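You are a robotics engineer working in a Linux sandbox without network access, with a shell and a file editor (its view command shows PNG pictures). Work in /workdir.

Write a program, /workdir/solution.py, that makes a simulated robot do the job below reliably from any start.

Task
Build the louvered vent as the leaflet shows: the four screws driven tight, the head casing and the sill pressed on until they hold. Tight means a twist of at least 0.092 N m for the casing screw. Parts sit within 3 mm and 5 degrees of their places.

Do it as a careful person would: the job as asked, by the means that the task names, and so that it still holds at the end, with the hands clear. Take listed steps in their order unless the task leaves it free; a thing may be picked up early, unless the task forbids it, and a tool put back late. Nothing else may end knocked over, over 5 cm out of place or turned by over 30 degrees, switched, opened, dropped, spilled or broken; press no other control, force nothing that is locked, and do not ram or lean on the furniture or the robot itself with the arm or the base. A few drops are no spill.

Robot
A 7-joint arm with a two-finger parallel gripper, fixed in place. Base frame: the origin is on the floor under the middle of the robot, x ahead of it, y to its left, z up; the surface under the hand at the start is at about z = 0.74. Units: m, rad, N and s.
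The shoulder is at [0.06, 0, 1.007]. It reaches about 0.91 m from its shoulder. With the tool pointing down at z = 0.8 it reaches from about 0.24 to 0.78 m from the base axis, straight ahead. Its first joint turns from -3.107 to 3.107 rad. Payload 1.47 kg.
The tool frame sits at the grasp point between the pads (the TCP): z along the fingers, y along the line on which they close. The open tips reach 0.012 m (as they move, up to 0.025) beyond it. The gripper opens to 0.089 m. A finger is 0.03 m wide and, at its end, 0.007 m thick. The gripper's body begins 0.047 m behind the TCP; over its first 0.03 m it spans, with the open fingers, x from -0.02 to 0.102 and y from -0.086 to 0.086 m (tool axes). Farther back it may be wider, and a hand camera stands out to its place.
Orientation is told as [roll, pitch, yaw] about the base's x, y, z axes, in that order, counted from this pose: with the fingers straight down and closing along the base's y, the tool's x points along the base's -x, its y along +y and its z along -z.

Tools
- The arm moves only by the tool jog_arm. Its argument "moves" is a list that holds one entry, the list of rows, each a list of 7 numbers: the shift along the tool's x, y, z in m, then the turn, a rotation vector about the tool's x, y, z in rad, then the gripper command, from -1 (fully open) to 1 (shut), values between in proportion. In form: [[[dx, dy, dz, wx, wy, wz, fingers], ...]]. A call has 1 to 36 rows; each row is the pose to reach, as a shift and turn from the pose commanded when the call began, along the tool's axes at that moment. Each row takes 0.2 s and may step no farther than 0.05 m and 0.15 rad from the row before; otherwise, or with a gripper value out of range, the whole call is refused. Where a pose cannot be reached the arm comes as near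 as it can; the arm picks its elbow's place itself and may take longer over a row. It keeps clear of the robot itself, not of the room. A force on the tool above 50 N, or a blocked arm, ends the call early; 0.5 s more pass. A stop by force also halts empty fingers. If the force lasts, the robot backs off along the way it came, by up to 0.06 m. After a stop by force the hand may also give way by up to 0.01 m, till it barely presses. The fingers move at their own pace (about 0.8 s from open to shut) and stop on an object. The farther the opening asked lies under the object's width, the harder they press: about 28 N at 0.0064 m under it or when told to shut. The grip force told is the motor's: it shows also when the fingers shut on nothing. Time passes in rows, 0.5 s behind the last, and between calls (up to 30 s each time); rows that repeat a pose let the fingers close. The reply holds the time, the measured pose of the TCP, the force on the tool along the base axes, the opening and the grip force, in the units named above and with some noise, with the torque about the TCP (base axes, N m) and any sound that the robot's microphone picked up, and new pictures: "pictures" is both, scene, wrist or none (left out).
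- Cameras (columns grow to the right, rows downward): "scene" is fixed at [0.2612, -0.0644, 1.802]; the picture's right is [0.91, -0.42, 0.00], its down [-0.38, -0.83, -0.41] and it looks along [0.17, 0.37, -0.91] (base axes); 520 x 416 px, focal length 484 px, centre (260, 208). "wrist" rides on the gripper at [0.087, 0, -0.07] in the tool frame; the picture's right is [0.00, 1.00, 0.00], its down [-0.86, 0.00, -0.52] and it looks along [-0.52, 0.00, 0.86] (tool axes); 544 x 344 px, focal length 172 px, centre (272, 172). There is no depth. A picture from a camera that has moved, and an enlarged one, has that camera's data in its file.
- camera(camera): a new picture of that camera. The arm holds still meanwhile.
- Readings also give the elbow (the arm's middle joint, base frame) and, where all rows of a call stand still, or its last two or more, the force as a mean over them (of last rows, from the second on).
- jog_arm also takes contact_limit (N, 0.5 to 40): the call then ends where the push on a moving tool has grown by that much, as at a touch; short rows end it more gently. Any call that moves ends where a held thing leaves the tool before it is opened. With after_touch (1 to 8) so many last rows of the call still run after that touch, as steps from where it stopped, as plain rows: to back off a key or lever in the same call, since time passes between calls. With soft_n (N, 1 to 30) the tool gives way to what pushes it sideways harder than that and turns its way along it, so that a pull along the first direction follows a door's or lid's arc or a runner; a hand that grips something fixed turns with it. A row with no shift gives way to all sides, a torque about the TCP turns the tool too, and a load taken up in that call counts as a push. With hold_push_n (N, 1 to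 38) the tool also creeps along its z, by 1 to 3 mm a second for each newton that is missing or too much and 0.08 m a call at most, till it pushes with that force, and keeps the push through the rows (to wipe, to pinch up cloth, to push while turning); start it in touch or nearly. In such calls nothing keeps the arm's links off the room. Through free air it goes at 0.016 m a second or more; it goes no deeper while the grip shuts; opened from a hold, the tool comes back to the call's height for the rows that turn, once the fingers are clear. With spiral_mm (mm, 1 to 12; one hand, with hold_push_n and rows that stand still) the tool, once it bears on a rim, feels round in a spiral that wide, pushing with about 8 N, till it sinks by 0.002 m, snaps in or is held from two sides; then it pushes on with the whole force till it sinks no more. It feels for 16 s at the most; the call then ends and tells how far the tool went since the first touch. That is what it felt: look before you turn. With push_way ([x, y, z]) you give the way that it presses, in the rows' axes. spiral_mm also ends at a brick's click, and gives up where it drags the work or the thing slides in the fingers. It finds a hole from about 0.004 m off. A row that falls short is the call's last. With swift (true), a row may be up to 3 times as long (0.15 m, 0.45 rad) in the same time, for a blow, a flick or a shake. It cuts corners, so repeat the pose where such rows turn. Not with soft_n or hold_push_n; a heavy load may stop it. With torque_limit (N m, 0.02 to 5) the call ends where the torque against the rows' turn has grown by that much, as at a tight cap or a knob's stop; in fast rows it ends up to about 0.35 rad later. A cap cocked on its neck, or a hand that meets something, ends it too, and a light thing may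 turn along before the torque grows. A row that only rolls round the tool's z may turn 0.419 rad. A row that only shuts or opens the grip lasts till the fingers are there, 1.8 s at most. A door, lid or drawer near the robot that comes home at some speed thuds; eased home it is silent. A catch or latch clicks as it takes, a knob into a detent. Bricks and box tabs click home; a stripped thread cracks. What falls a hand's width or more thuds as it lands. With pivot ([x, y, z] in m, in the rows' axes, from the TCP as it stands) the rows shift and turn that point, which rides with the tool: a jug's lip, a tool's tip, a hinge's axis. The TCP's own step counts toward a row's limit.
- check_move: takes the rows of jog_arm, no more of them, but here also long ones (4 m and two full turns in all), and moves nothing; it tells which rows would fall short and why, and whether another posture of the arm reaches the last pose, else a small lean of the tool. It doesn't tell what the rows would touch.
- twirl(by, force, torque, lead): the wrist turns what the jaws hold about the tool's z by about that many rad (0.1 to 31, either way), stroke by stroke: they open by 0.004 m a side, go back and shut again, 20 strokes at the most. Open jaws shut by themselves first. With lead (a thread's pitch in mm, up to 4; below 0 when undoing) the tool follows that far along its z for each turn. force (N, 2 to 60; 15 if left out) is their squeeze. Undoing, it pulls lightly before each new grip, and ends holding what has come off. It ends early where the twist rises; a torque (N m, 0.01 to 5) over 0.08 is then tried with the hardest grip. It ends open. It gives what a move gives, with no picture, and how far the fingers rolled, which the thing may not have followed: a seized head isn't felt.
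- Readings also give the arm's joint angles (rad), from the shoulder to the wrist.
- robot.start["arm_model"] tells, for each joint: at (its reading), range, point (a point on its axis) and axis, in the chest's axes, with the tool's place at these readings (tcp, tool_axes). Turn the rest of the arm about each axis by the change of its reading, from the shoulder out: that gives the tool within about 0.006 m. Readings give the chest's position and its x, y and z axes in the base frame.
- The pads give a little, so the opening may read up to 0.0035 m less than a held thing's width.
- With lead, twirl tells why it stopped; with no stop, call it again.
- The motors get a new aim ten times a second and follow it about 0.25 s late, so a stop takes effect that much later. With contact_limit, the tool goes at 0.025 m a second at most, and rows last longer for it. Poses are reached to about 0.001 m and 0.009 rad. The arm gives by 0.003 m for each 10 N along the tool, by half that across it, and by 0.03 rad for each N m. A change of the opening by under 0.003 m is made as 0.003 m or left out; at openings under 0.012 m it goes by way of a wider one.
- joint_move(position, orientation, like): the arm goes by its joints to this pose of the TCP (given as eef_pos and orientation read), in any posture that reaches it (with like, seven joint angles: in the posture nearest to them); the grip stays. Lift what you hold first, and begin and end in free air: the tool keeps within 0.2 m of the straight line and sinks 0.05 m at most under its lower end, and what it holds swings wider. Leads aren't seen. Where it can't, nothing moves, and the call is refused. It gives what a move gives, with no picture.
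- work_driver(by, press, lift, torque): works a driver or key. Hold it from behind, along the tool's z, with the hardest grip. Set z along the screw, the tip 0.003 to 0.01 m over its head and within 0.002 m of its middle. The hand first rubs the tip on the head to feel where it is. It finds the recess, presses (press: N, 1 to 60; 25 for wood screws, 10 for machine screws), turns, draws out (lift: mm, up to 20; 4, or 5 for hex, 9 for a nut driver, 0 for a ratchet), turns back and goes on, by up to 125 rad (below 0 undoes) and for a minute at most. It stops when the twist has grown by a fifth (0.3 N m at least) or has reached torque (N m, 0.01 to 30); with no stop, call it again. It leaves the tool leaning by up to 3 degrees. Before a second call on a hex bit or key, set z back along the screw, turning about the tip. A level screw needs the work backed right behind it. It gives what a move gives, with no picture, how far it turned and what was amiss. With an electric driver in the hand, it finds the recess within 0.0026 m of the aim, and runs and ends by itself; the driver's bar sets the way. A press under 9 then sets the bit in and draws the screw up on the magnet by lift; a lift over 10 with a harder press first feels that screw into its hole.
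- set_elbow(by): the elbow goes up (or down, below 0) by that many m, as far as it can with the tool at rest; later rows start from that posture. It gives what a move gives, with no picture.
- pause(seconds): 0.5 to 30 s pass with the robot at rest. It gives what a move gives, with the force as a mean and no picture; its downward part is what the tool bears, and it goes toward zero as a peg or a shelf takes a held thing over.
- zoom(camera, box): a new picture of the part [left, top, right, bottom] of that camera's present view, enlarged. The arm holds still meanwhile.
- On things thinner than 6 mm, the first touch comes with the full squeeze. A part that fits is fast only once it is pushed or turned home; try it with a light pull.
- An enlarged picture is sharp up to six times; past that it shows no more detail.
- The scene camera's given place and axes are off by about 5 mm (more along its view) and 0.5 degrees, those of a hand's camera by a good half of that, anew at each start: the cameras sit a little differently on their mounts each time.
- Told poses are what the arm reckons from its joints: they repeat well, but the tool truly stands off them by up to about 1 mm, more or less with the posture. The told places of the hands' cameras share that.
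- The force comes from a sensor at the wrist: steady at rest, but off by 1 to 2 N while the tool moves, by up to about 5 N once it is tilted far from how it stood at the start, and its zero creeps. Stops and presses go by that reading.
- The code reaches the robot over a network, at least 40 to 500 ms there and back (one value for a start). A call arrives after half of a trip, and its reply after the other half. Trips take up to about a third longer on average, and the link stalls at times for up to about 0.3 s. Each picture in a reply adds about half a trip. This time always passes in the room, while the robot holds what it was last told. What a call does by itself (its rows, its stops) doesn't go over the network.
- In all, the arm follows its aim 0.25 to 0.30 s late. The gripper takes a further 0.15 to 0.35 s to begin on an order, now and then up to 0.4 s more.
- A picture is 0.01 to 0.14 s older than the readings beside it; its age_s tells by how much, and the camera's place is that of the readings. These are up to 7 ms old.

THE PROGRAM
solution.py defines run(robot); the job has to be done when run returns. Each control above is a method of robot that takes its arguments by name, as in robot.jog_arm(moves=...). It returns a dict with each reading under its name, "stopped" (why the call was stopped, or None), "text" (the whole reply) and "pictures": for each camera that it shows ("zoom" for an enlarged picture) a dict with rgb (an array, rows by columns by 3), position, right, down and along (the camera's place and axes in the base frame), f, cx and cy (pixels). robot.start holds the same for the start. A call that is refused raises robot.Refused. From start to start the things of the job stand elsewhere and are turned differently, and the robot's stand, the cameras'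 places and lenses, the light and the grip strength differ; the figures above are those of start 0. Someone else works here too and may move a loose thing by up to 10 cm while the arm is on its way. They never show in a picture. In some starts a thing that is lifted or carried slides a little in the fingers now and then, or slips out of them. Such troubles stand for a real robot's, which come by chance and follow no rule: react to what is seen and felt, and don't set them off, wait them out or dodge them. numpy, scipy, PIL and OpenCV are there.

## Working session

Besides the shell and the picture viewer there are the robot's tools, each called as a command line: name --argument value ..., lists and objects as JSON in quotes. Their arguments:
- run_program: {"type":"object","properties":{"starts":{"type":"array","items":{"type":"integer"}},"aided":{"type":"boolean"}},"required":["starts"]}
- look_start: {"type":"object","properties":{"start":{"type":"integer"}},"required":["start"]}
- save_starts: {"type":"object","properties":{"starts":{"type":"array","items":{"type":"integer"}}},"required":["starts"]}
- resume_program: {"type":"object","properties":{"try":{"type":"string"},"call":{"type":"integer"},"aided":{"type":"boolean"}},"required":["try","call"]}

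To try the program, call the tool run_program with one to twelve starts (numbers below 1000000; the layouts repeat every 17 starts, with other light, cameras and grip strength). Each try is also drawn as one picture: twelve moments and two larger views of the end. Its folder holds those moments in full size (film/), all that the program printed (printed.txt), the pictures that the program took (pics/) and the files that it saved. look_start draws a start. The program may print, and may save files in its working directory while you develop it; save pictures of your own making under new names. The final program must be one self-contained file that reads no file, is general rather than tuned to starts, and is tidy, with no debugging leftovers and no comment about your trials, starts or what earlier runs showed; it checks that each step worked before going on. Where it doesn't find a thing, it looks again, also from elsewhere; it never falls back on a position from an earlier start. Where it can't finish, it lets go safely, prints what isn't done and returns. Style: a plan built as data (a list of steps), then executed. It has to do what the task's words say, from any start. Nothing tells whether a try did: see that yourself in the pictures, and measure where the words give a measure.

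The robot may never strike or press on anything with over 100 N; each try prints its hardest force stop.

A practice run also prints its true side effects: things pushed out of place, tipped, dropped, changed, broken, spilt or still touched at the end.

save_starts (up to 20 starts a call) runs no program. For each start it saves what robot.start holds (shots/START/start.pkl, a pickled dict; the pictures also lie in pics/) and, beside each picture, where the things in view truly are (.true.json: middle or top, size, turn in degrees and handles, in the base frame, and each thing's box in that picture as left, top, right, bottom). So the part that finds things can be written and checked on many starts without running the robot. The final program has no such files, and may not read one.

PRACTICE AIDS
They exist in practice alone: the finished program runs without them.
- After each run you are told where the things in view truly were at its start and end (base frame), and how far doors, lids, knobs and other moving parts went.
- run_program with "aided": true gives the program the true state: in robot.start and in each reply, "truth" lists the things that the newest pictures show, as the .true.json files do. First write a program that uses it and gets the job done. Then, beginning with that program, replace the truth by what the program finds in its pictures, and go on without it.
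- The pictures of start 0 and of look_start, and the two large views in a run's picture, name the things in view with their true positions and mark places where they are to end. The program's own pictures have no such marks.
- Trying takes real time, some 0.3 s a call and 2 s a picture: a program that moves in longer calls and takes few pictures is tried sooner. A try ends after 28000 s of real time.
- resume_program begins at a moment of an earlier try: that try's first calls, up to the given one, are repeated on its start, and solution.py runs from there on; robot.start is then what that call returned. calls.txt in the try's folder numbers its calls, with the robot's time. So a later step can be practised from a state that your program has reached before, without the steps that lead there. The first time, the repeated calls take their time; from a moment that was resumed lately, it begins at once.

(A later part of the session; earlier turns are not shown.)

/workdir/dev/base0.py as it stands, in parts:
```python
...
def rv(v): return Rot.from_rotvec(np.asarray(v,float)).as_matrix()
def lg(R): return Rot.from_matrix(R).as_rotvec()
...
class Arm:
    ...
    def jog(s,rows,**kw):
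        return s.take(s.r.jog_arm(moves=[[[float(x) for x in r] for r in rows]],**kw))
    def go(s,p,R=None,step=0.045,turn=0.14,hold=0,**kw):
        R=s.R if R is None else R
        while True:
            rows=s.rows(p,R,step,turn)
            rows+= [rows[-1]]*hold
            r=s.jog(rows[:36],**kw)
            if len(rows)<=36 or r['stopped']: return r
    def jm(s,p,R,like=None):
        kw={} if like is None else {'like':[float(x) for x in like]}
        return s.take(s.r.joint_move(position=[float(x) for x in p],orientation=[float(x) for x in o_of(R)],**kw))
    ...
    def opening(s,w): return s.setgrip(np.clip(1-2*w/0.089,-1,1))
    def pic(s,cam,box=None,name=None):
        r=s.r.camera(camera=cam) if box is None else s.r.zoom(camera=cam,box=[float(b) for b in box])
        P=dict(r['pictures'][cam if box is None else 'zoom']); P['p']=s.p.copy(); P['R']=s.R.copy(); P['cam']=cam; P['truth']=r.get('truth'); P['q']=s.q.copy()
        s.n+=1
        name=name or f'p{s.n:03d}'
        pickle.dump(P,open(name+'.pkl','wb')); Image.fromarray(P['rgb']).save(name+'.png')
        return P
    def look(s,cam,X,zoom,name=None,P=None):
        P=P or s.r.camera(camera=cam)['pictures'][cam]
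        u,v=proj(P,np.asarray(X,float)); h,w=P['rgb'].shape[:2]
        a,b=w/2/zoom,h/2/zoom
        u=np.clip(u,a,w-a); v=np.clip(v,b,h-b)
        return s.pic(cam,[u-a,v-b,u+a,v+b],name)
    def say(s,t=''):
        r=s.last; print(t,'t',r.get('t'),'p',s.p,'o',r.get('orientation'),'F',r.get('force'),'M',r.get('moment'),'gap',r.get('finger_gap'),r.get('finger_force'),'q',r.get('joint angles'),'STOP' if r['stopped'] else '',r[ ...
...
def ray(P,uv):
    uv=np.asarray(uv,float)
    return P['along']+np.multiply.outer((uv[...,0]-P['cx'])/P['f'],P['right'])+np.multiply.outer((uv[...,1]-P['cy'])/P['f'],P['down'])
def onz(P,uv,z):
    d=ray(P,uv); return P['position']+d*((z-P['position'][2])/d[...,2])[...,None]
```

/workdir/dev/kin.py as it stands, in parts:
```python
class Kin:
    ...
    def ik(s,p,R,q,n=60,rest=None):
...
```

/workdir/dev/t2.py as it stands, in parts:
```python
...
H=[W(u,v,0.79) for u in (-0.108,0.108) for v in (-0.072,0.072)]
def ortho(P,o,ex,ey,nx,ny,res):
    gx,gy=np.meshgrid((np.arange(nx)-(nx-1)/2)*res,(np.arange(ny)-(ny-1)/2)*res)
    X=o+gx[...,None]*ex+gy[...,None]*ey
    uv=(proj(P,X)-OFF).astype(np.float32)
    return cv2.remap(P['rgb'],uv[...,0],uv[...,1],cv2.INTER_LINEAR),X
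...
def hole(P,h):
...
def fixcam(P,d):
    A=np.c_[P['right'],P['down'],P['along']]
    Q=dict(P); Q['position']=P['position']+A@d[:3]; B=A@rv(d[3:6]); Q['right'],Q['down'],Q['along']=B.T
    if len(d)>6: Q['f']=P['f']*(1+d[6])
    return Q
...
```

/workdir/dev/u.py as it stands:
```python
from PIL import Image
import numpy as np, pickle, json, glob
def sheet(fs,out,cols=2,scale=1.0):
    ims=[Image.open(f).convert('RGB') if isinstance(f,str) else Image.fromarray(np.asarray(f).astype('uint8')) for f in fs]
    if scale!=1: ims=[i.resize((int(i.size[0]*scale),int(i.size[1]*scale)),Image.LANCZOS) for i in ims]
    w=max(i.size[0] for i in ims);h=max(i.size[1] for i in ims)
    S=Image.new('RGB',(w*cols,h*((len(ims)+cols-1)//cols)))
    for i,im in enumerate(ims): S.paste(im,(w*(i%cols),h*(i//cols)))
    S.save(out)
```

View /workdir/pics/a.png

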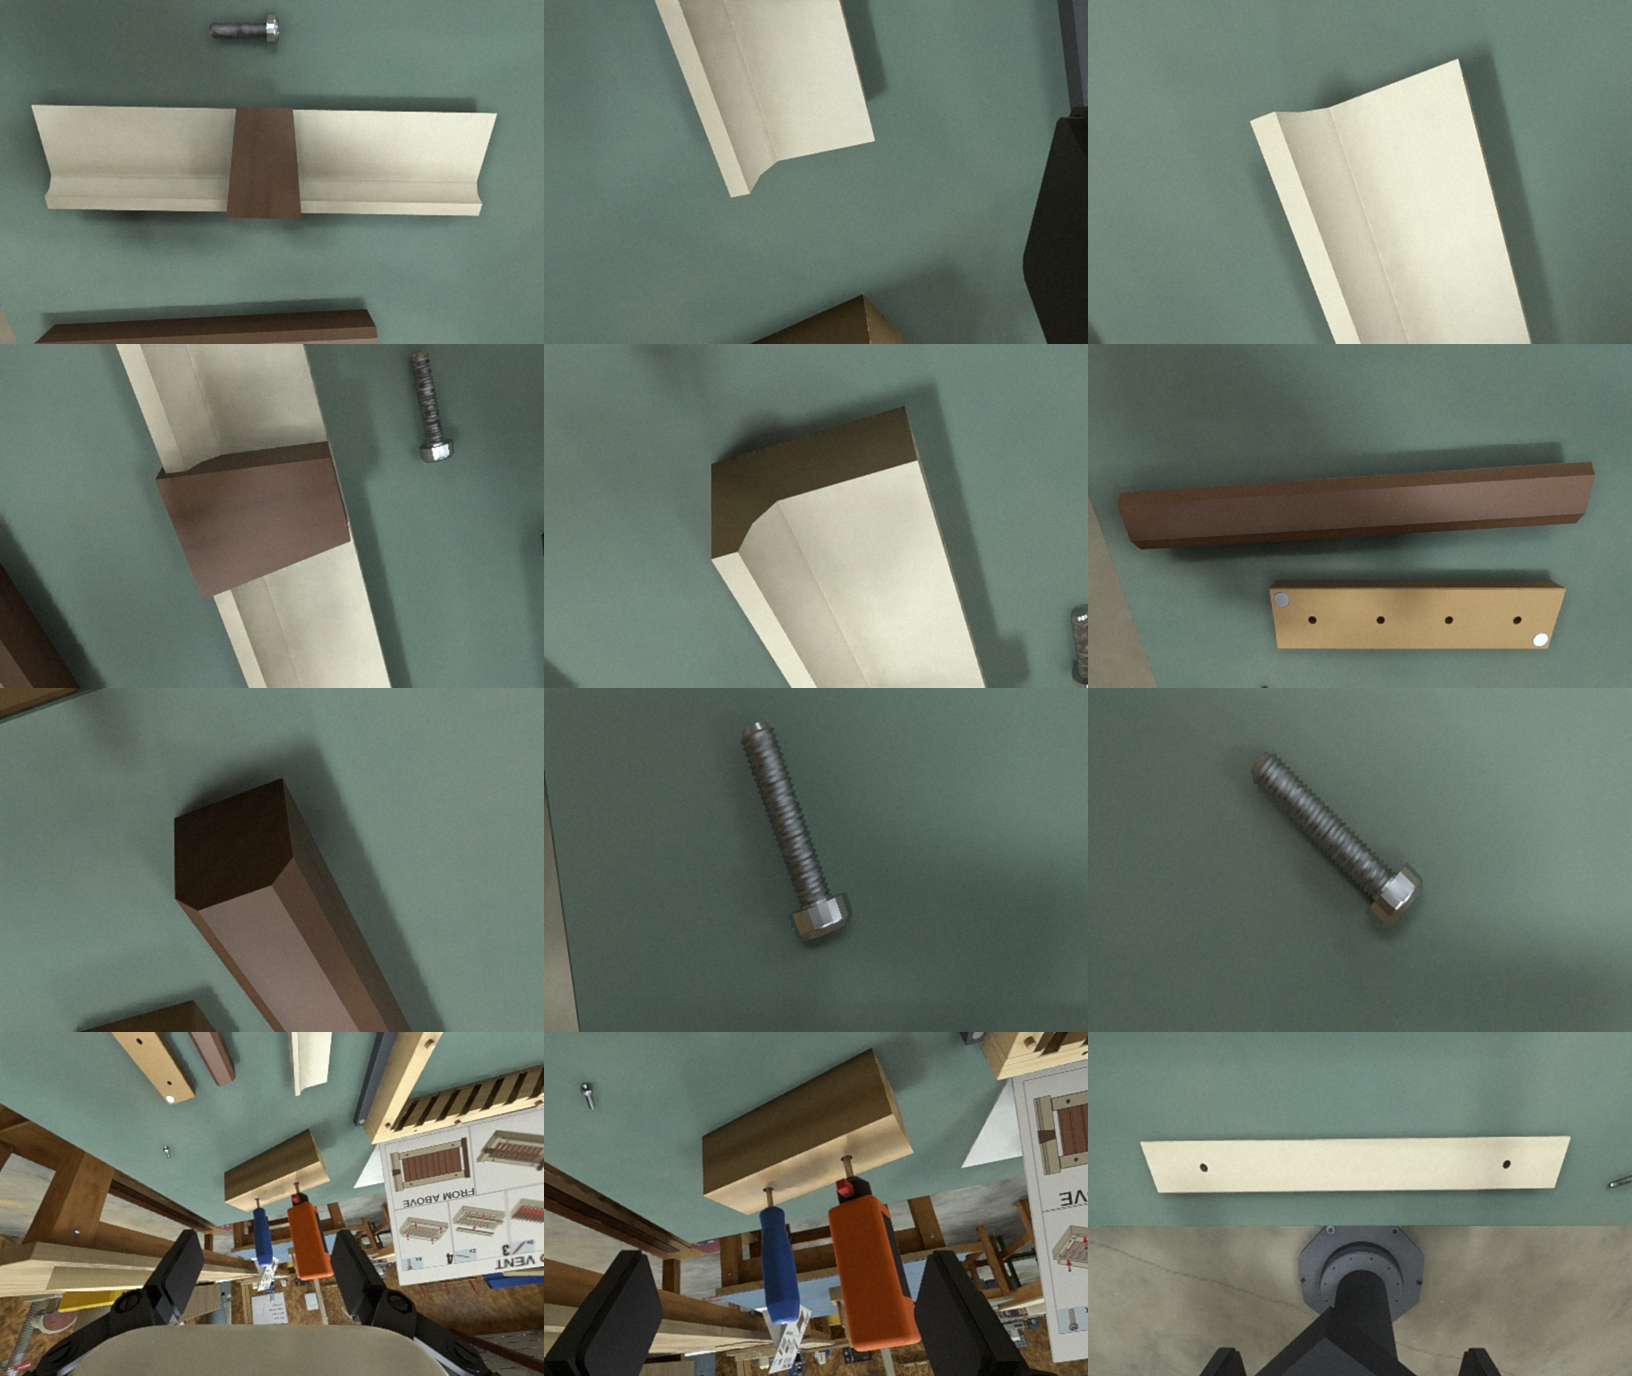

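```bash
cd /workdir; python3 - <<'E'
import json,glob
seen=set()
for f in sorted(glob.glob('shots/*/pics/*.true.json')):
    for t in json.load(open(f))['things']:
        if t['name'] not in seen or 'driver' in t['name']: print(f[6:8],t); seen.add(t['name'])
E
cat >> dev/u.py <<'E'
import cv2
def grid(im,o2,res,step=0.01):
    im=im.copy(); h,w=im.shape[:2]
    for i in range(-160,161):
        x=(i*step-o2[0])/res+(w-1)/2
        if 0<=x<w: cv2.line(im,(int(round(x)),0),(int(round(x)),12),(255,0,0),1); cv2.putText(im,str(int(round(i*step*1000))),(int(x)+2,24),0,0.4,(255,0,0),1)
    for i in range(-200,201):
        y=-(i*step-o2[1])/res+(h-1)/2
        if 0<=y<h: cv2.line(im,(0,int(round(y))),(12,int(round(y))),(255,0,0),1); cv2.putText(im,str(int(round(i*step*1000))),(14,int(y)+4),0,0.4,(255,0,0),1)
    return im
E
cat > dev/t5.py <<'E'
import sys; sys.path.insert(0,'/workdir/dev')
from t2 import *
import t2
from u import *
d=np.load('dev/cal0.npy')[:6]
L=lambda n:fixcam(pickle.load(open(f'runs/008_start0/{n}.pkl','rb')),d)
C0=C+U*(-0.00012)+V*(-0.0007)
ims=[]
for n,u in [('t0',-0.15),('t1',0.15)]:
    im,_=ortho(L(n),C0+u*U+0.7889*Z,V,U,1200,400,0.00015); ims.append(grid(im,(0,-u),0.00015))
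for n,u in [('u0',-0.05),('u1',0.05)]:
    im,_=ortho(L(n),C0+u*U-0.07*V+0.7889*Z,U,-V,1200,300,0.0001); ims.append(grid(im,(u,-0.07),0.0001))
Image.fromarray(np.vstack(ims)).save('pics/a.png')
E
python3 dev/t5.py
```

```text
0/ {'name': 'louver slat', 'centre': [0.126, 0.55, 0.774], 'size': [0.007, 0.131, 0.058], 'yaw': 45.0, 'tilt': 0, 'foot_top_z': [0.745, 0.803], 'box': [71, 178, 126, 204]}
0/ {'name': 'side casing', 'centre': [0.297, 0.303, 0.746], 'size': [0.287, 0.032, 0.013], 'yaw': -45.0, 'tilt': 0, 'foot_top_z': [0.74, 0.753], 'box': [146, 231, 268, 285]}
0/ {'name': 'head casing', 'centre': [0.563, 0.205, 0.755], 'size': [0.041, 0.196, 0.03], 'yaw': -46.0, 'tilt': 0, 'foot_top_z': [0.74, 0.77], 'box': [307, 208, 351, 291]}
0/ {'name': 'dark sill', 'centre': [0.608, 0.11, 0.753], 'size': [0.023, 0.196, 0.027], 'yaw': 138.0, 'tilt': 0, 'foot_top_z': [0.74, 0.767], 'box': [352, 234, 381, 321]}
0/ {'name': 'casing screw', 'centre': [0.435, 0.152, 0.743], 'size': [0.009, 0.009, 0.028], 'yaw': -135.0, 'tilt': 84, 'foot_top_z': [0.736, 0.75], 'box': [283, 290, 296, 294]}
10 {'name': 'vent frame', 'centre': [0.463, 0.392, 0.769], 'size': [0.33, 0.164, 0.058], 'yaw': -45.0, 'tilt': 0, 'foot_top_z': [0.74, 0.798], 'box': [250, 119, 354, 239]}
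12 {'name': 'electric cross screwdriver', 'centre': [0.7, 0.144, 0.899], 'size': [0.042, 0.042, 0.134], 'yaw': -37.0, 'tilt': 0, 'foot_top_z': [0.832, 0.966], 'box': [394, 210, 433, 241]}
12 {'name': 'cross screwdriver', 'centre': [0.768, 0.095, 0.841], 'size': [0.032, 0.028, 0.19], 'yaw': -37.0, 'tilt': 1, 'foot_top_z': [0.746, 0.936], 'box': [420, 246, 448, 263]}
12 {'name': 'electric cross screwdriver', 'centre': [0.7, 0.144, 0.899], 'size': [0.042, 0.042, 0.134], 'yaw': -37.0, 'tilt': 0, 'foot_top_z': [0.832, 0.966], 'box': [395, 249, 415, 269]}
12 {'name': 'cross screwdriver', 'centre': [0.768, 0.095, 0.841], 'size': [0.032, 0.028, 0.19], 'yaw': -37.0, 'tilt': 1, 'foot_top_z': [0.746, 0.936], 'box': [348, 263, 380, 317]}
13 {'name': 'electric cross screwdriver', 'centre': [0.629, 0.278, 0.899], 'size': [0.042, 0.042, 0.134], 'yaw': -55.0, 'tilt': 0, 'foot_top_z': [0.832, 0.966], 'box': [278, 36, 304, 84]}
13 {'name': 'electric cross screwdriver', 'centre': [0.629, 0.278, 0.899], 'size': [0.042, 0.042, 0.134], 'yaw': -55.0, 'tilt': 0, 'foot_top_z': [0.832, 0.966], 'box': [379, 218, 457, 300]}
16 {'name': 'electric cross screwdriver', 'centre': [0.805, 0.285, 0.899], 'size': [0.042, 0.042, 0.134], 'yaw': -73.0, 'tilt': 0, 'foot_top_z': [0.832, 0.966], 'box': [389, 90, 420, 127]}
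16 {'name': 'electric cross screwdriver', 'centre': [0.805, 0.285, 0.899], 'size': [0.042, 0.042, 0.134], 'yaw': -73.0, 'tilt': 0, 'foot_top_z': [0.832, 0.966], 'box': [239, 258, 262, 302]}
5/ {'name': 'vent leaflet', 'centre': [0.619, 0.549, 0.873], 'size': [0.42, 0.193, 0.265], 'yaw': -41.0, 'tilt': 0, 'foot_top_z': [0.74, 1.005], 'box': [257, 0, 459, 156]}
7/ {'name': 'electric cross screwdriver', 'centre': [0.773, 0.228, 0.899], 'size': [0.042, 0.042, 0.134], 'yaw': -35.0, 'tilt': 0, 'foot_top_z': [0.832, 0.966], 'box': [401, 146, 431, 180]}
7/ {'name': 'electric cross screwdriver', 'centre': [0.773, 0.228, 0.899], 'size': [0.042, 0.042, 0.134], 'yaw': -35.0, 'tilt': 0, 'foot_top_z': [0.832, 0.966], 'box': [227, 241, 253, 296]}
```

View /workdir/pics/a.png

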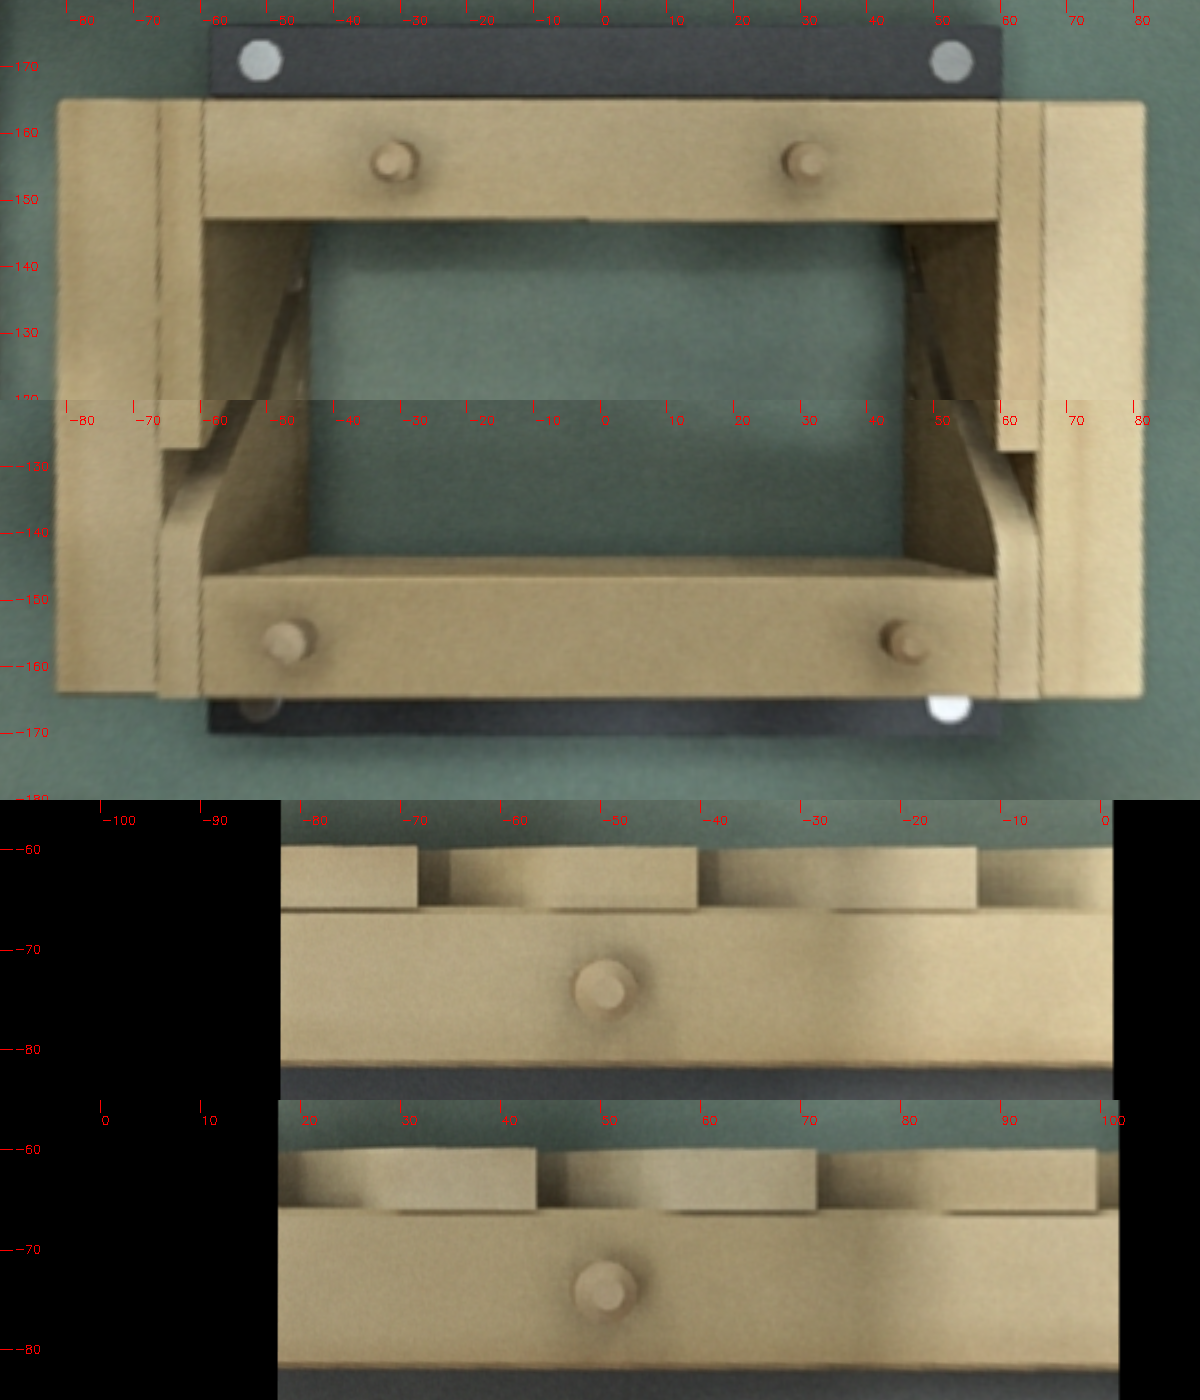

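```bash
cd /workdir; cat > dev/t6.py <<'E'
import sys; sys.path.insert(0,'/workdir/dev')
from t2 import *
from u import *
d=np.load('dev/cal0.npy')[:6]
L=lambda n:fixcam(pickle.load(open(f'runs/008_start0/{n}.pkl','rb')),d)
zt=0.7388
def show(n,px,z):
    X=onz(L(n),px,z); print(n,np.round(X[:,:2]*1000,1).tolist()); return X
def ax(yaw): return np.array([np.cos(np.radians(yaw)),np.sin(np.radians(yaw)),0]),np.array([-np.sin(np.radians(yaw)),np.cos(np.radians(yaw)),0])
G=lambda im:(255*(im/255.)**0.6).astype('uint8')
ims=[]
# end faces
X=show('h4',[[167.5,120],[361,62.5]],zt); e=(X[1]-X[0]); print(np.linalg.norm(e)); e/=np.linalg.norm(e)
im,_=ortho(L('h4'),X.mean(0)+0.013*Z,e,-Z,600,400,0.0001); a=grid(G(im),(0,0.013),0.0001,0.005)
X=show('d1',[[175,130],[283,90]],zt); e=(X[1]-X[0]); print(np.linalg.norm(e)); e/=np.linalg.norm(e)
im,_=ortho(L('d1'),X.mean(0)+0.013*Z,e,-Z,600,400,0.0001); b=grid(G(im),(0,0.013),0.0001,0.005)
ims.append(np.hstack([a,b]))
ex,ey=ax(-45)
im,_=ortho(L('s0'),np.array([0.297,0.303,zt+0.013]),ex,-ey,1200,200,0.00025); ims.append(grid(im,(0,0),0.00025))
ex,ey=ax(-46)
im,_=ortho(L('h0'),np.array([0.563,0.205,zt+0.03]),ey,ex,1200,300,0.000175); ims.append(grid(im,(0,0),0.000175))
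ex,ey=ax(138)
im,_=ortho(L('d0'),np.array([0.608,0.11,zt+0.027]),ey,ex,1200,200,0.000175); ims.append(grid(G(im),(0,0),0.000175))
ex,ey=ax(-135)
im,_=ortho(L('w0'),np.array([0.435,0.152,zt+0.0035]),ex,-ey,600,600,0.00006); a=grid(G(im),(0,0),0.00006,0.005)
ex,ey=ax(-93)
im,_=ortho(L('w1'),np.array([0.654,-0.005,zt+0.0035]),ex,-ey,600,600,0.00006); b=grid(G(im),(0,0),0.00006,0.005)
ims.append(np.hstack([a,b]))
Image.fromarray(np.vstack(ims)).save('pics/a.png')
E
python3 dev/t6.py
```

```text
h4 [[505.6, 123.6], [478.3, 152.1]]
0.03949781964604167
d1 [[550.6, 30.0], [533.6, 45.3]]
0.0228737286034564
```

View /workdir/pics/a.png

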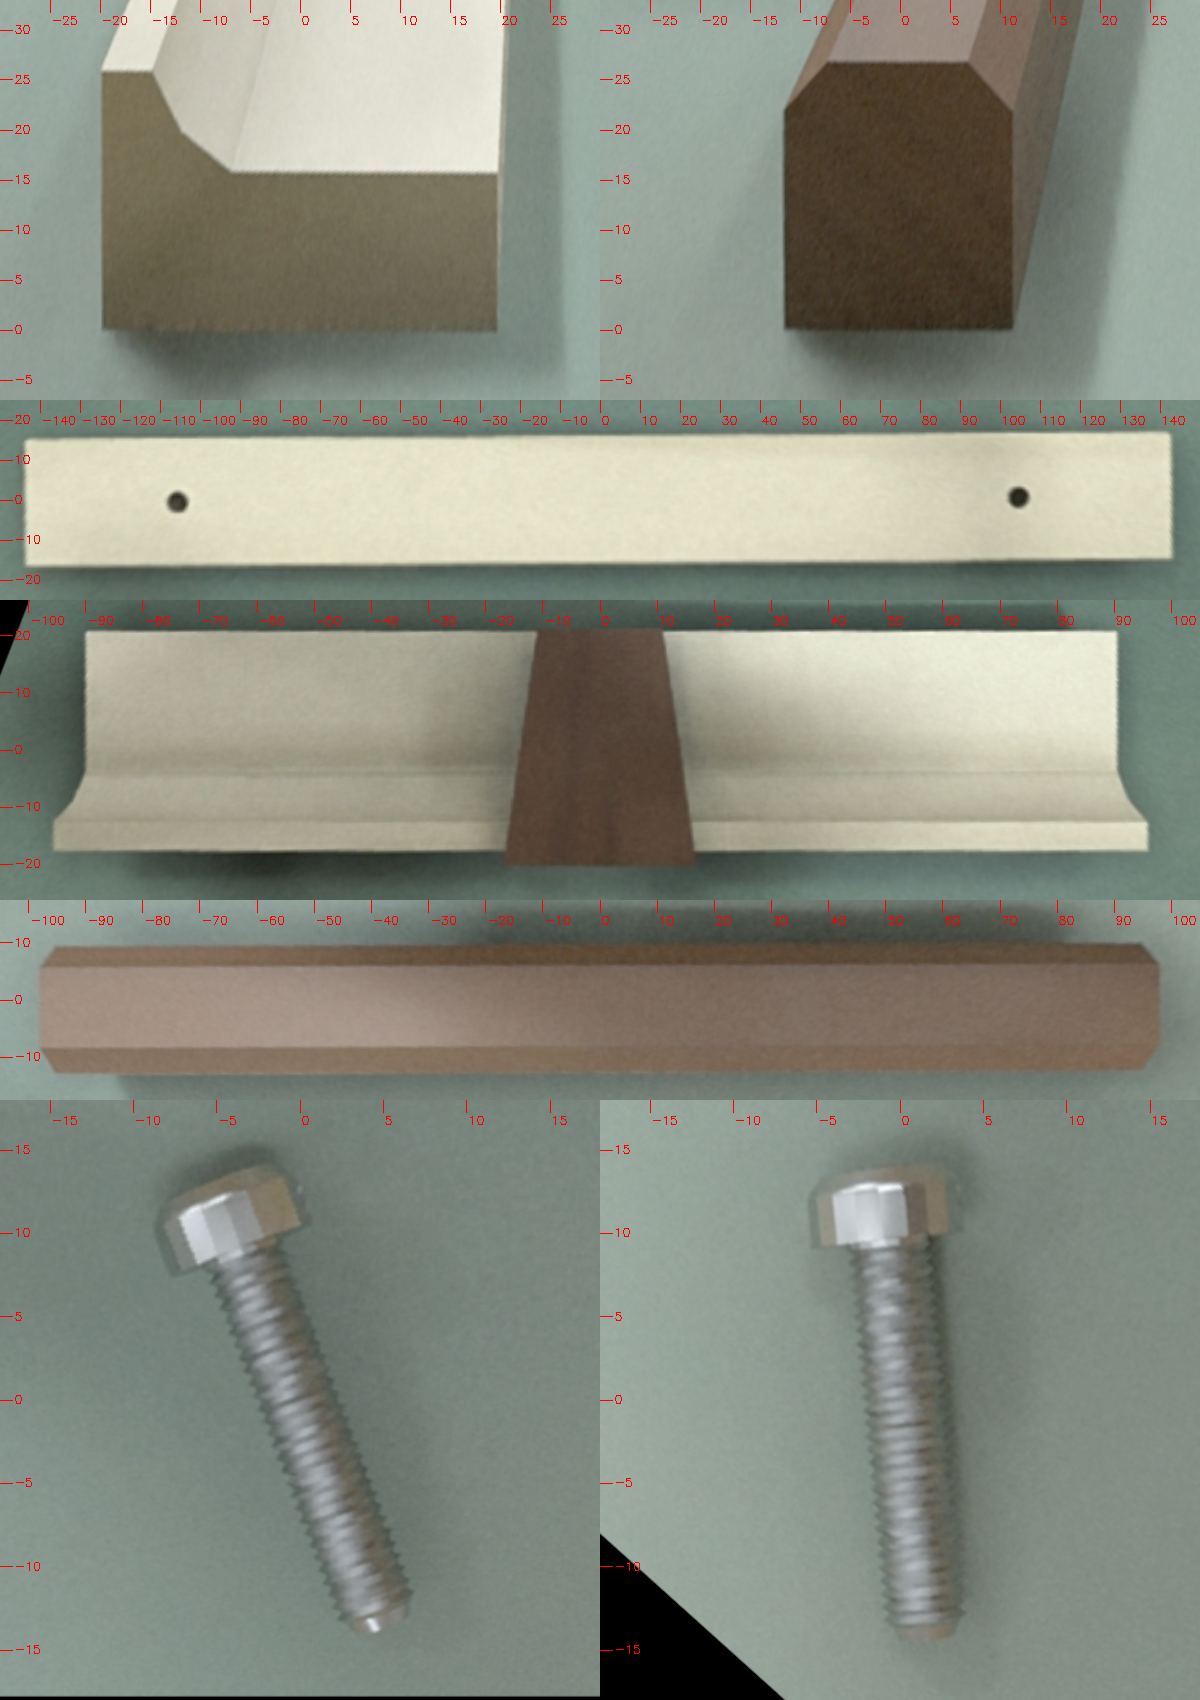

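```bash
cd /workdir; cat >> dev/kin.py <<'E'
Z=np.array([0,0,1.])
def unit(v): v=np.asarray(v,float); return v/np.linalg.norm(v)
def tool(z,x):
    z=unit(z); x=unit(x-z*(x@z)); return np.c_[x,np.cross(z,x),z]
def bestq(K,p,R):
    return min([K.ik(p,R,[np.arctan2(p[1],p[0]-0.06),0.5,0,1.5,0,1,j7],rest=np.zeros(7)) for j7 in (-2.5,0,2.5)],key=lambda t:round(t[1],4))
def settle(a,p,R,n=3,say=False):
    for i in range(n):
        e=np.linalg.norm(a.p-p); w=np.linalg.norm(lg(a.R.T@R))
        if say: print('   settle',round(e*1000,2),round(w,4))
        if e<0.00025 and w<0.003: break
        a.go(p,R,hold=1)
E
cat > dev/e5.py <<'E'
def run(robot):
    a=Arm(robot); K=Kin(robot.start)
    P=robot.start['pictures']['scene']
    p=P['position']+0.62*ray(P,np.array([330.,150.])); v=unit(p-P['position']); print(p)
    z=unit(np.cross(v,[-0.6,0.8,0])); z*=np.sign(z[0])
    for nm,R in (('y',tool(z,v)),('x',tool(z,np.cross(v,z)))):
        a.jm(p,R,bestq(K,p,R)[0]); a.say(); settle(a,p,R,4,True)
        for w in (0.089,0.04,0.014):
            a.opening(w); a.say()
            a.look('scene',p-0.08*z,1.8,f'{nm}{int(w*1000)}')
            if w==0.014: a.look('scene',p-0.0*z,6,f'{nm}z'); a.pic('wrist',name=nm+'w')
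            if nm=='x' and w==0.089: pass
E
cat dev/base0.py dev/kin.py dev/e5.py > solution.py
```

```text
(no output)
```

run_program --starts '[0]' --aided true

```text
start 0: the program crashed; ended at 0 s after 1 calls; force stops 0; side effects: none; picture: runs/009_start0/film.png
truly, at the start (base frame, m): louver slat middle [0.126, 0.55, 0.774], turned 45.0 degrees; louver slat middle [0.146, 0.57, 0.774], turned 45.0 degrees; louver slat middle [0.166, 0.59, 0.774], turned 45.0 degrees; louver slat middle [0.185, 0.609, 0.774], turned 45.0 degrees; louver slat middle [0.205, 0.629, 0.774], turned 45.0 degrees; louver slat middle [0.225, 0.649, 0.774], turned 45.0 degrees; louver slat middle [0.245, 0.669, 0.774], turned 45.0 degrees; louver slat middle [0.265, 0.689, 0.774], turned 45.0 degrees; louver slat middle [0.284, 0.708, 0.774], turned 45.0 degrees; side casing middle [0.297, 0.303, 0.746], turned -45.0 degrees; side casing middle [0.331, 0.399, 0.746], turned 135.0 degrees; head casing middle [0.563, 0.205, 0.755], turned -46.0 degrees; dark sill middle [0.608, 0.11, 0.753], turned 138.0 degrees; casing screw middle [0.435, 0.152, 0.743], turned -135.0 degrees; casing screw middle [0.523, 0.233, 0.743], turned 155.0 degrees; casing screw middle [0.654, -0.005, 0.743], turned -93.0 degrees
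truly, at the end (base frame, m): louver slat middle [0.126, 0.55, 0.774], turned 45.0 degrees; louver slat middle [0.146, 0.57, 0.774], turned 45.0 degrees; louver slat middle [0.166, 0.59, 0.774], turned 45.0 degrees; louver slat middle [0.185, 0.609, 0.774], turned 45.0 degrees; louver slat middle [0.205, 0.629, 0.774], turned 45.0 degrees; louver slat middle [0.225, 0.649, 0.774], turned 45.0 degrees; louver slat middle [0.245, 0.669, 0.774], turned 45.0 degrees; louver slat middle [0.265, 0.689, 0.774], turned 45.0 degrees; louver slat middle [0.284, 0.708, 0.774], turned 45.0 degrees; side casing middle [0.297, 0.303, 0.746], turned -45.0 degrees; side casing middle [0.331, 0.399, 0.746], turned 135.0 degrees; head casing middle [0.563, 0.205, 0.755], turned -46.0 degrees; dark sill middle [0.608, 0.11, 0.753], turned 138.0 degrees; casing screw middle [0.435, 0.152, 0.743], turned -135.0 degrees; casing screw middle [0.523, 0.233, 0.743], turned 155.0 degrees; casing screw middle [0.654, -0.005, 0.743], turned -93.0 degrees
[0.47759829 0.18869011 1.2662397 ]
Traceback (most recent call last):
  File "solution.py", line 105, in run
    a.jm(p,R,bestq(K,p,R)[0]); a.say(); settle(a,p,R,4,True)
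    ~~~~^^^^^^^^^^^^^^^^^^^^^
  File "solution.py", line 36, in jm
    return s.take(s.r.joint_move(position=[float(x) for x in p],orientation=[float(x) for x in o_of(R)],**kw))
                  ~~~~~~~~~~~~~~^^^^^^^^^^^^^^^^^^^^^^^^^^^^^^^^^^^^^^^^^^^^^^^^^^^^^^^^^^^^^^^^^^^^^^^^^^^^^
Refused: it found no way there; nothing moved
```

```bash
cd /workdir; cat > dev/e5.py <<'E'
def run(robot):
    a=Arm(robot); K=Kin(robot.start)
    P=robot.start['pictures']['scene']
    p=np.array([0.62,0.28,1.15]); v=unit(p-P['position']); print(p)
    z=unit(np.array([0.75,0.66,-0.1]))
    a.go(a.p+[0.1,-0.1,0.1])
    for nm,R in (('y',tool(z,Z)),('x',tool(z,np.cross(Z,z)))):
        q,e=bestq(K,p,R); print(q,e)
        try: a.jm(p,R,q)
        except robot.Refused as ex: print(ex); continue
        a.say(); settle(a,p,R,4,True)
        for w in (0.089,0.04,0.014):
            a.opening(w); a.say()
            a.look('scene',p-0.08*z,2,f'{nm}{int(w*1000)}')
            if w==0.014: a.look('scene',p-0.0*z,6,f'{nm}z'); a.pic('wrist',name=nm+'w')
E
cat dev/base0.py dev/kin.py dev/e5.py > solution.py
```

```text
(no output)
```

run_program --starts '[0]' --aided true

```text
start 0: the program ran to its end; ended at 42 s after 35 calls; force stops 0; side effects: none; picture: runs/010_start0/film.png
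truly, at the start (base frame, m): louver slat middle [0.126, 0.55, 0.774], turned 45.0 degrees; louver slat middle [0.146, 0.57, 0.774], turned 45.0 degrees; louver slat middle [0.166, 0.59, 0.774], turned 45.0 degrees; louver slat middle [0.185, 0.609, 0.774], turned 45.0 degrees; louver slat middle [0.205, 0.629, 0.774], turned 45.0 degrees; louver slat middle [0.225, 0.649, 0.774], turned 45.0 degrees; louver slat middle [0.245, 0.669, 0.774], turned 45.0 degrees; louver slat middle [0.265, 0.689, 0.774], turned 45.0 degrees; louver slat middle [0.284, 0.708, 0.774], turned 45.0 degrees; side casing middle [0.297, 0.303, 0.746], turned -45.0 degrees; side casing middle [0.331, 0.399, 0.746], turned 135.0 degrees; head casing middle [0.563, 0.205, 0.755], turned -46.0 degrees; dark sill middle [0.608, 0.11, 0.753], turned 138.0 degrees; casing screw middle [0.435, 0.152, 0.743], turned -135.0 degrees; casing screw middle [0.523, 0.233, 0.743], turned 155.0 degrees; casing screw middle [0.654, -0.005, 0.743], turned -93.0 degrees
truly, at the end (base frame, m): louver slat middle [0.126, 0.55, 0.774], turned 45.0 degrees; louver slat middle [0.146, 0.57, 0.774], turned 45.0 degrees; louver slat middle [0.166, 0.59, 0.774], turned 45.0 degrees; louver slat middle [0.185, 0.609, 0.774], turned 45.0 degrees; louver slat middle [0.205, 0.629, 0.774], turned 45.0 degrees; louver slat middle [0.225, 0.649, 0.774], turned 45.0 degrees; louver slat middle [0.245, 0.669, 0.774], turned 45.0 degrees; louver slat middle [0.265, 0.689, 0.774], turned 45.0 degrees; louver slat middle [0.284, 0.708, 0.774], turned 45.0 degrees; side casing middle [0.297, 0.303, 0.746], turned -45.0 degrees; side casing middle [0.331, 0.399, 0.746], turned 135.0 degrees; head casing middle [0.563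, 0.205, 0.755], turned -46.0 degrees; dark sill middle [0.608, 0.11, 0.753], turned 138.0 degrees; casing screw middle [0.435, 0.152, 0.743], turned -135.0 degrees; casing screw middle [0.654, -0.005, 0.743], turned -93.0 degrees; casing screw middle [0.837, 0.143, 0.743], turned -55.0 degrees
[0.62 0.28 1.15]
[ 4.26437071e-01 -4.97669513e-02  4.78743357e-05  2.04191829e+00
  2.37131674e+00  4.28796511e-01 -2.44890809e+00] 3.1680259542956753e-09
 t 5.4 p [0.6205 0.2793 1.1497] o [-0.005, 1.475, -2.423] F [2.1, 0.4, -4.3] M [0.47, -0.47, 0.09] gap 0.0888 0.1 q [0.522, -0.049, -0.098, 2.044, 2.372, 0.435, -2.456]  
   settle 0.91 0.0044
   settle 1.12 0.0051
   settle 0.78 0.0028
   settle 0.65 0.0039
 t 11.5 p [0.6203 0.2797 1.15  ] o [-0.019, 1.47, -2.442] F [2.4, 0.3, -4.7] M [0.5, -0.51, 0.13] gap 0.0888 0.0 q [0.524, -0.049, -0.094, 2.04, 2.374, 0.422, -2.452]  
 t 14.4 p [0.6201 0.2798 1.15  ] o [-0.021, 1.47, -2.442] F [2.3, 0.7, -4.4] M [0.47, -0.48, 0.08] gap 0.0404 0.0 q [0.524, -0.049, -0.094, 2.04, 2.374, 0.422, -2.452]  
 t 17.1 p [0.6201 0.2798 1.15  ] o [-0.021, 1.47, -2.442] F [2.3, 0.7, -4.3] M [0.46, -0.47, 0.08] gap 0.0144 0.0 q [0.524, -0.049, -0.094, 2.04, 2.374, 0.422, -2.452]  
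[ 4.26626305e-01 -4.98361469e-02  4.56492328e-05  2.04201796e+00
  2.37170742e+00  4.28699548e-01  2.26313529e+00] 3.0213091935373205e-09
 t 26.1 p [0.6199 0.2805 1.1501] o [1.47, 0.002, -0.848] F [2.4, 0.5, -4.6] M [0.48, -0.5, 0.11] gap 0.0144 0.1 q [0.597, -0.051, -0.166, 2.04, 2.37, 0.424, 2.258]  
   settle 0.52 0.0025
   settle 1.3 0.0025
   settle 1.14 0.0074
   settle 0.75 0.0023
 t 33.4 p [0.6199 0.2796 1.1495] o [1.47, 0.002, -0.857] F [2.4, 0.4, -4.3] M [0.47, -0.48, 0.13] gap 0.0888 0.1 q [0.595, -0.051, -0.164, 2.04, 2.389, 0.417, 2.243]  
 t 36.1 p [0.6199 0.2796 1.1495] o [1.47, 0.002, -0.857] F [2.4, 0.4, -4.3] M [0.47, -0.47, 0.14] gap 0.04 0.1 q [0.595, -0.051, -0.164, 2.04, 2.389, 0.417, 2.243]  
 t 38.9 p [0.6199 0.2796 1.1495] o [1.47, 0.002, -0.857] F [2.4, 0.4, -4.3] M [0.47, -0.48, 0.13] gap 0.014 0.1 q [0.595, -0.051, -0.164, 2.04, 2.389, 0.417, 2.243]
```

```bash
cd /workdir; cat > dev/t7.py <<'E'
import sys; sys.path.insert(0,'/workdir/dev')
from t2 import *
from u import *
G=lambda im:(255*(im/255.)**0.5).astype('uint8')
L=lambda n:pickle.load(open(f'runs/010_start0/{n}.pkl','rb'))
ims=[]
for n,k in (('y89',1),('y14',1),('x89',0),('x14',0)):
    P=L(n); R=P['R']; o=P['p']-0.08*R[:,2]
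    im,_=ortho(P,o,R[:,k],R[:,2],600,560,0.0005); ims.append(grid(G(im),(0,0.08),0.0005,0.02))
for n,k in (('yz',1),('xz',0)):
    P=L(n); R=P['R']; o=P['p']
    im,_=ortho(P,o,R[:,k],R[:,2],600,560,0.00015); ims.append(grid(G(im),(0,0.0),0.00015,0.01))
sheet(ims,'pics/a.png',2)
E
python3 dev/t7.py
```

```text
(no output)
```

View /workdir/pics/a.png

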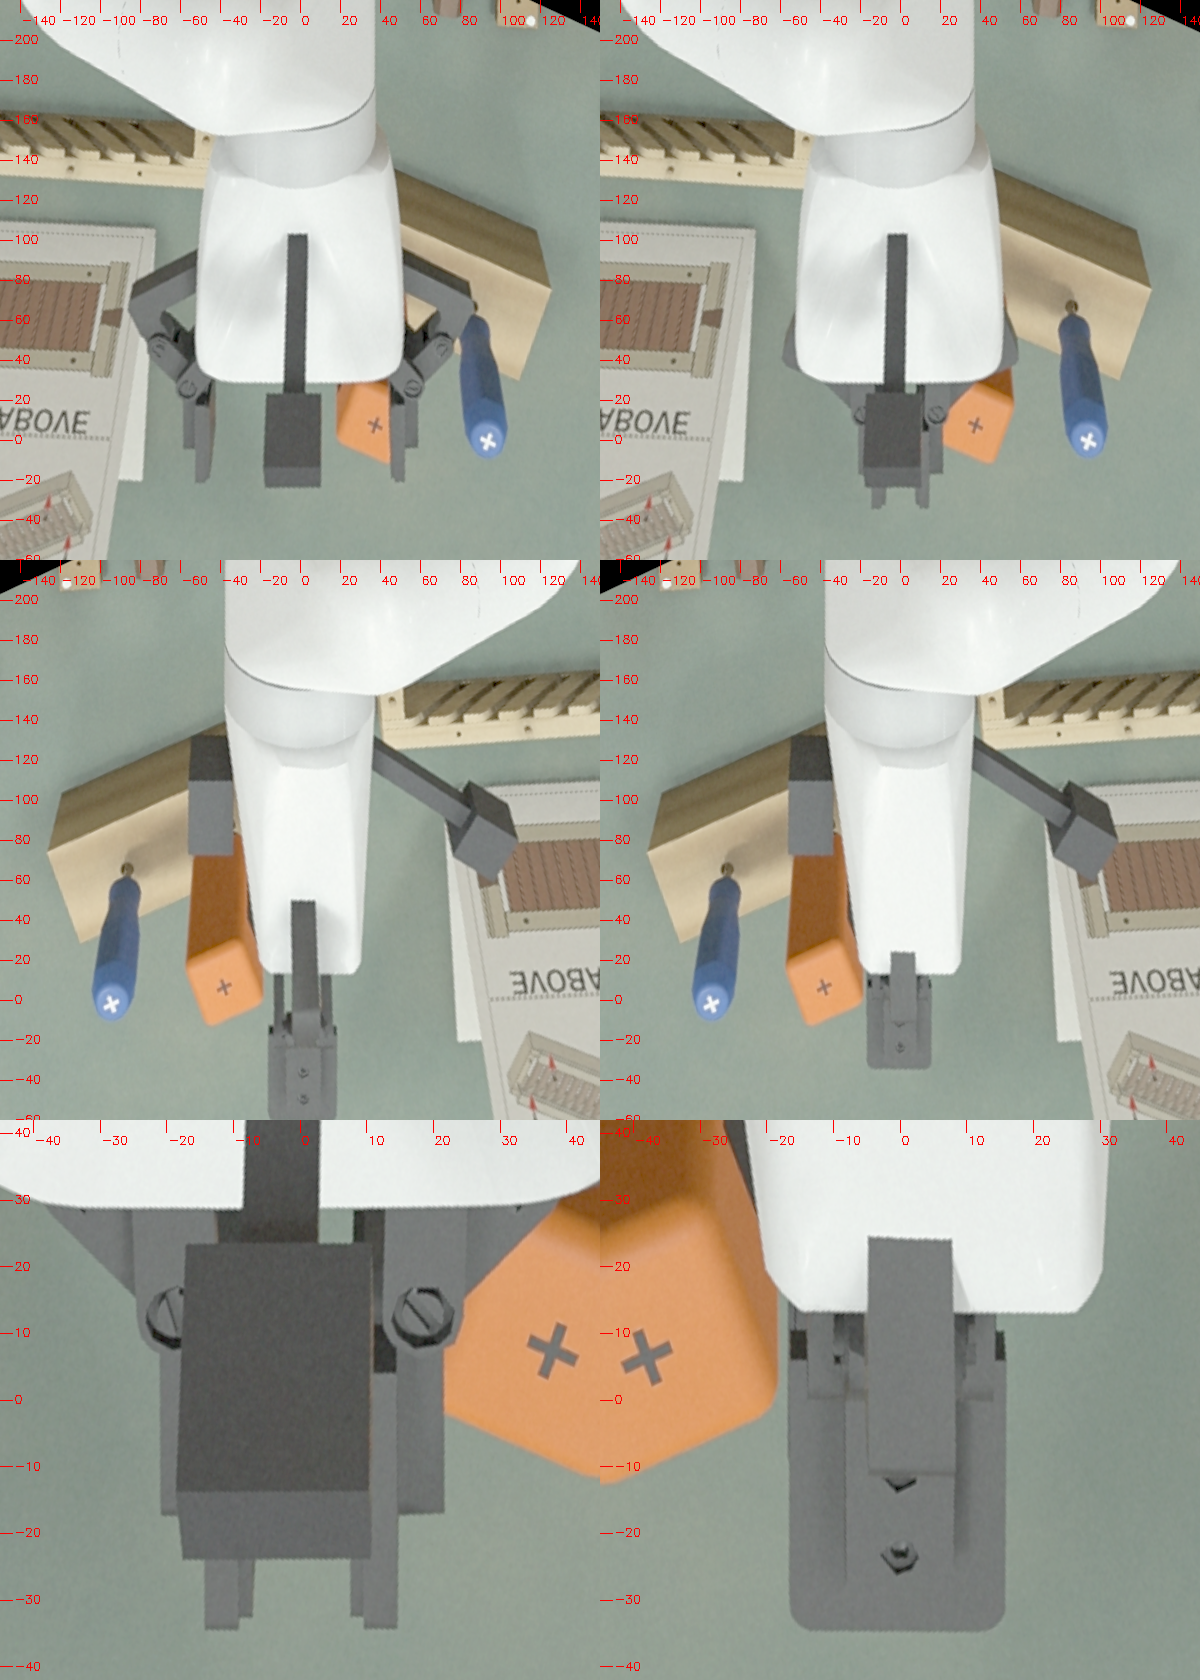

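```bash
cd /workdir; cat > dev/t8.py <<'E'
import sys; sys.path.insert(0,'/workdir/dev')
from t2 import *
from u import *
d=np.load('dev/cal0.npy')[:6]; print(d.round(5).tolist())
L=lambda n:fixcam(pickle.load(open(f'runs/008_start0/{n}.pkl','rb')),d)
zt=0.7388
for n,c in (('s0',[0.297,0.303,zt+0.013]),('s1',[0.331,0.399,zt+0.013])):
    P=L(n); H=[]
    for s in (-1,1):
        uv,dd,cc=hole(P,np.array(c)+s*0.105*U); H.append(onz(P,uv,zt+0.013))
    print(n,np.mean(H,0).round(5),np.linalg.norm(H[1]-H[0]),np.degrees(np.arctan2(*(H[1]-H[0])[1::-1])),dd)
def ax(yaw): return np.array([np.cos(np.radians(yaw)),np.sin(np.radians(yaw)),0]),np.array([-np.sin(np.radians(yaw)),np.cos(np.radians(yaw)),0])
ex,ey=ax(-135); c=np.array([0.435,0.152,0])
g=lambda x,y:(c+ex*(x-300)*6e-5-ey*(y-300)*6e-5).round(5)
print('head',g(234,120),'tip',g(377,525))
E
python3 dev/t8.py; cat > dev/e6.py <<'E'
C=np.array([0.4635,0.4635,0.0]); U=np.array([1,-1,0])/2**.5; V=np.array([1,1,0])/2**.5
C=C+U*(-0.00012)+V*(-0.0007)+Z*0.7889
W=lambda u,v,z:C+u*U+v*V+z*Z
def run(robot):
    a=Arm(robot); K=Kin(robot.start)
    p=W(0,-0.15,0.1); R=tool(-Z,-U)
    a.go(p,R); a.say()
    for d in (U,V,Z):
      for s in (0.0003,0.001):
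        p0=a.p.copy(); out=[]
        for k in [1]*4+[-1]*6+[1]*2:
            e=a.R.T@d*s*k
            a.jog([[*e,0,0,0,-1]]); out.append(round((a.p-p0)@d*1000,1))
        print(s,out)
    for k in range(4):
        a.go(p+0.03*np.random.randn(3),R@rv(0.2*np.random.randn(3))); a.go(p,R); settle(a,p,R,4,True); print()
E
cat dev/base0.py dev/kin.py dev/e6.py > solution.py
```

```text
[0.00331, 0.00415, -0.00198, 0.00114, -0.00019, -0.00039]
s0 [0.29668 0.30335 0.7518 ] 0.21025192277221186 -44.66044042580383 4.819296620133098
s1 [0.33084 0.39921 0.7518 ] 0.21008198099739125 -44.817921204995635 4.877162754407873
head [0.44544 0.14716 0.     ] tip [0.42219 0.15828 0.     ]
```

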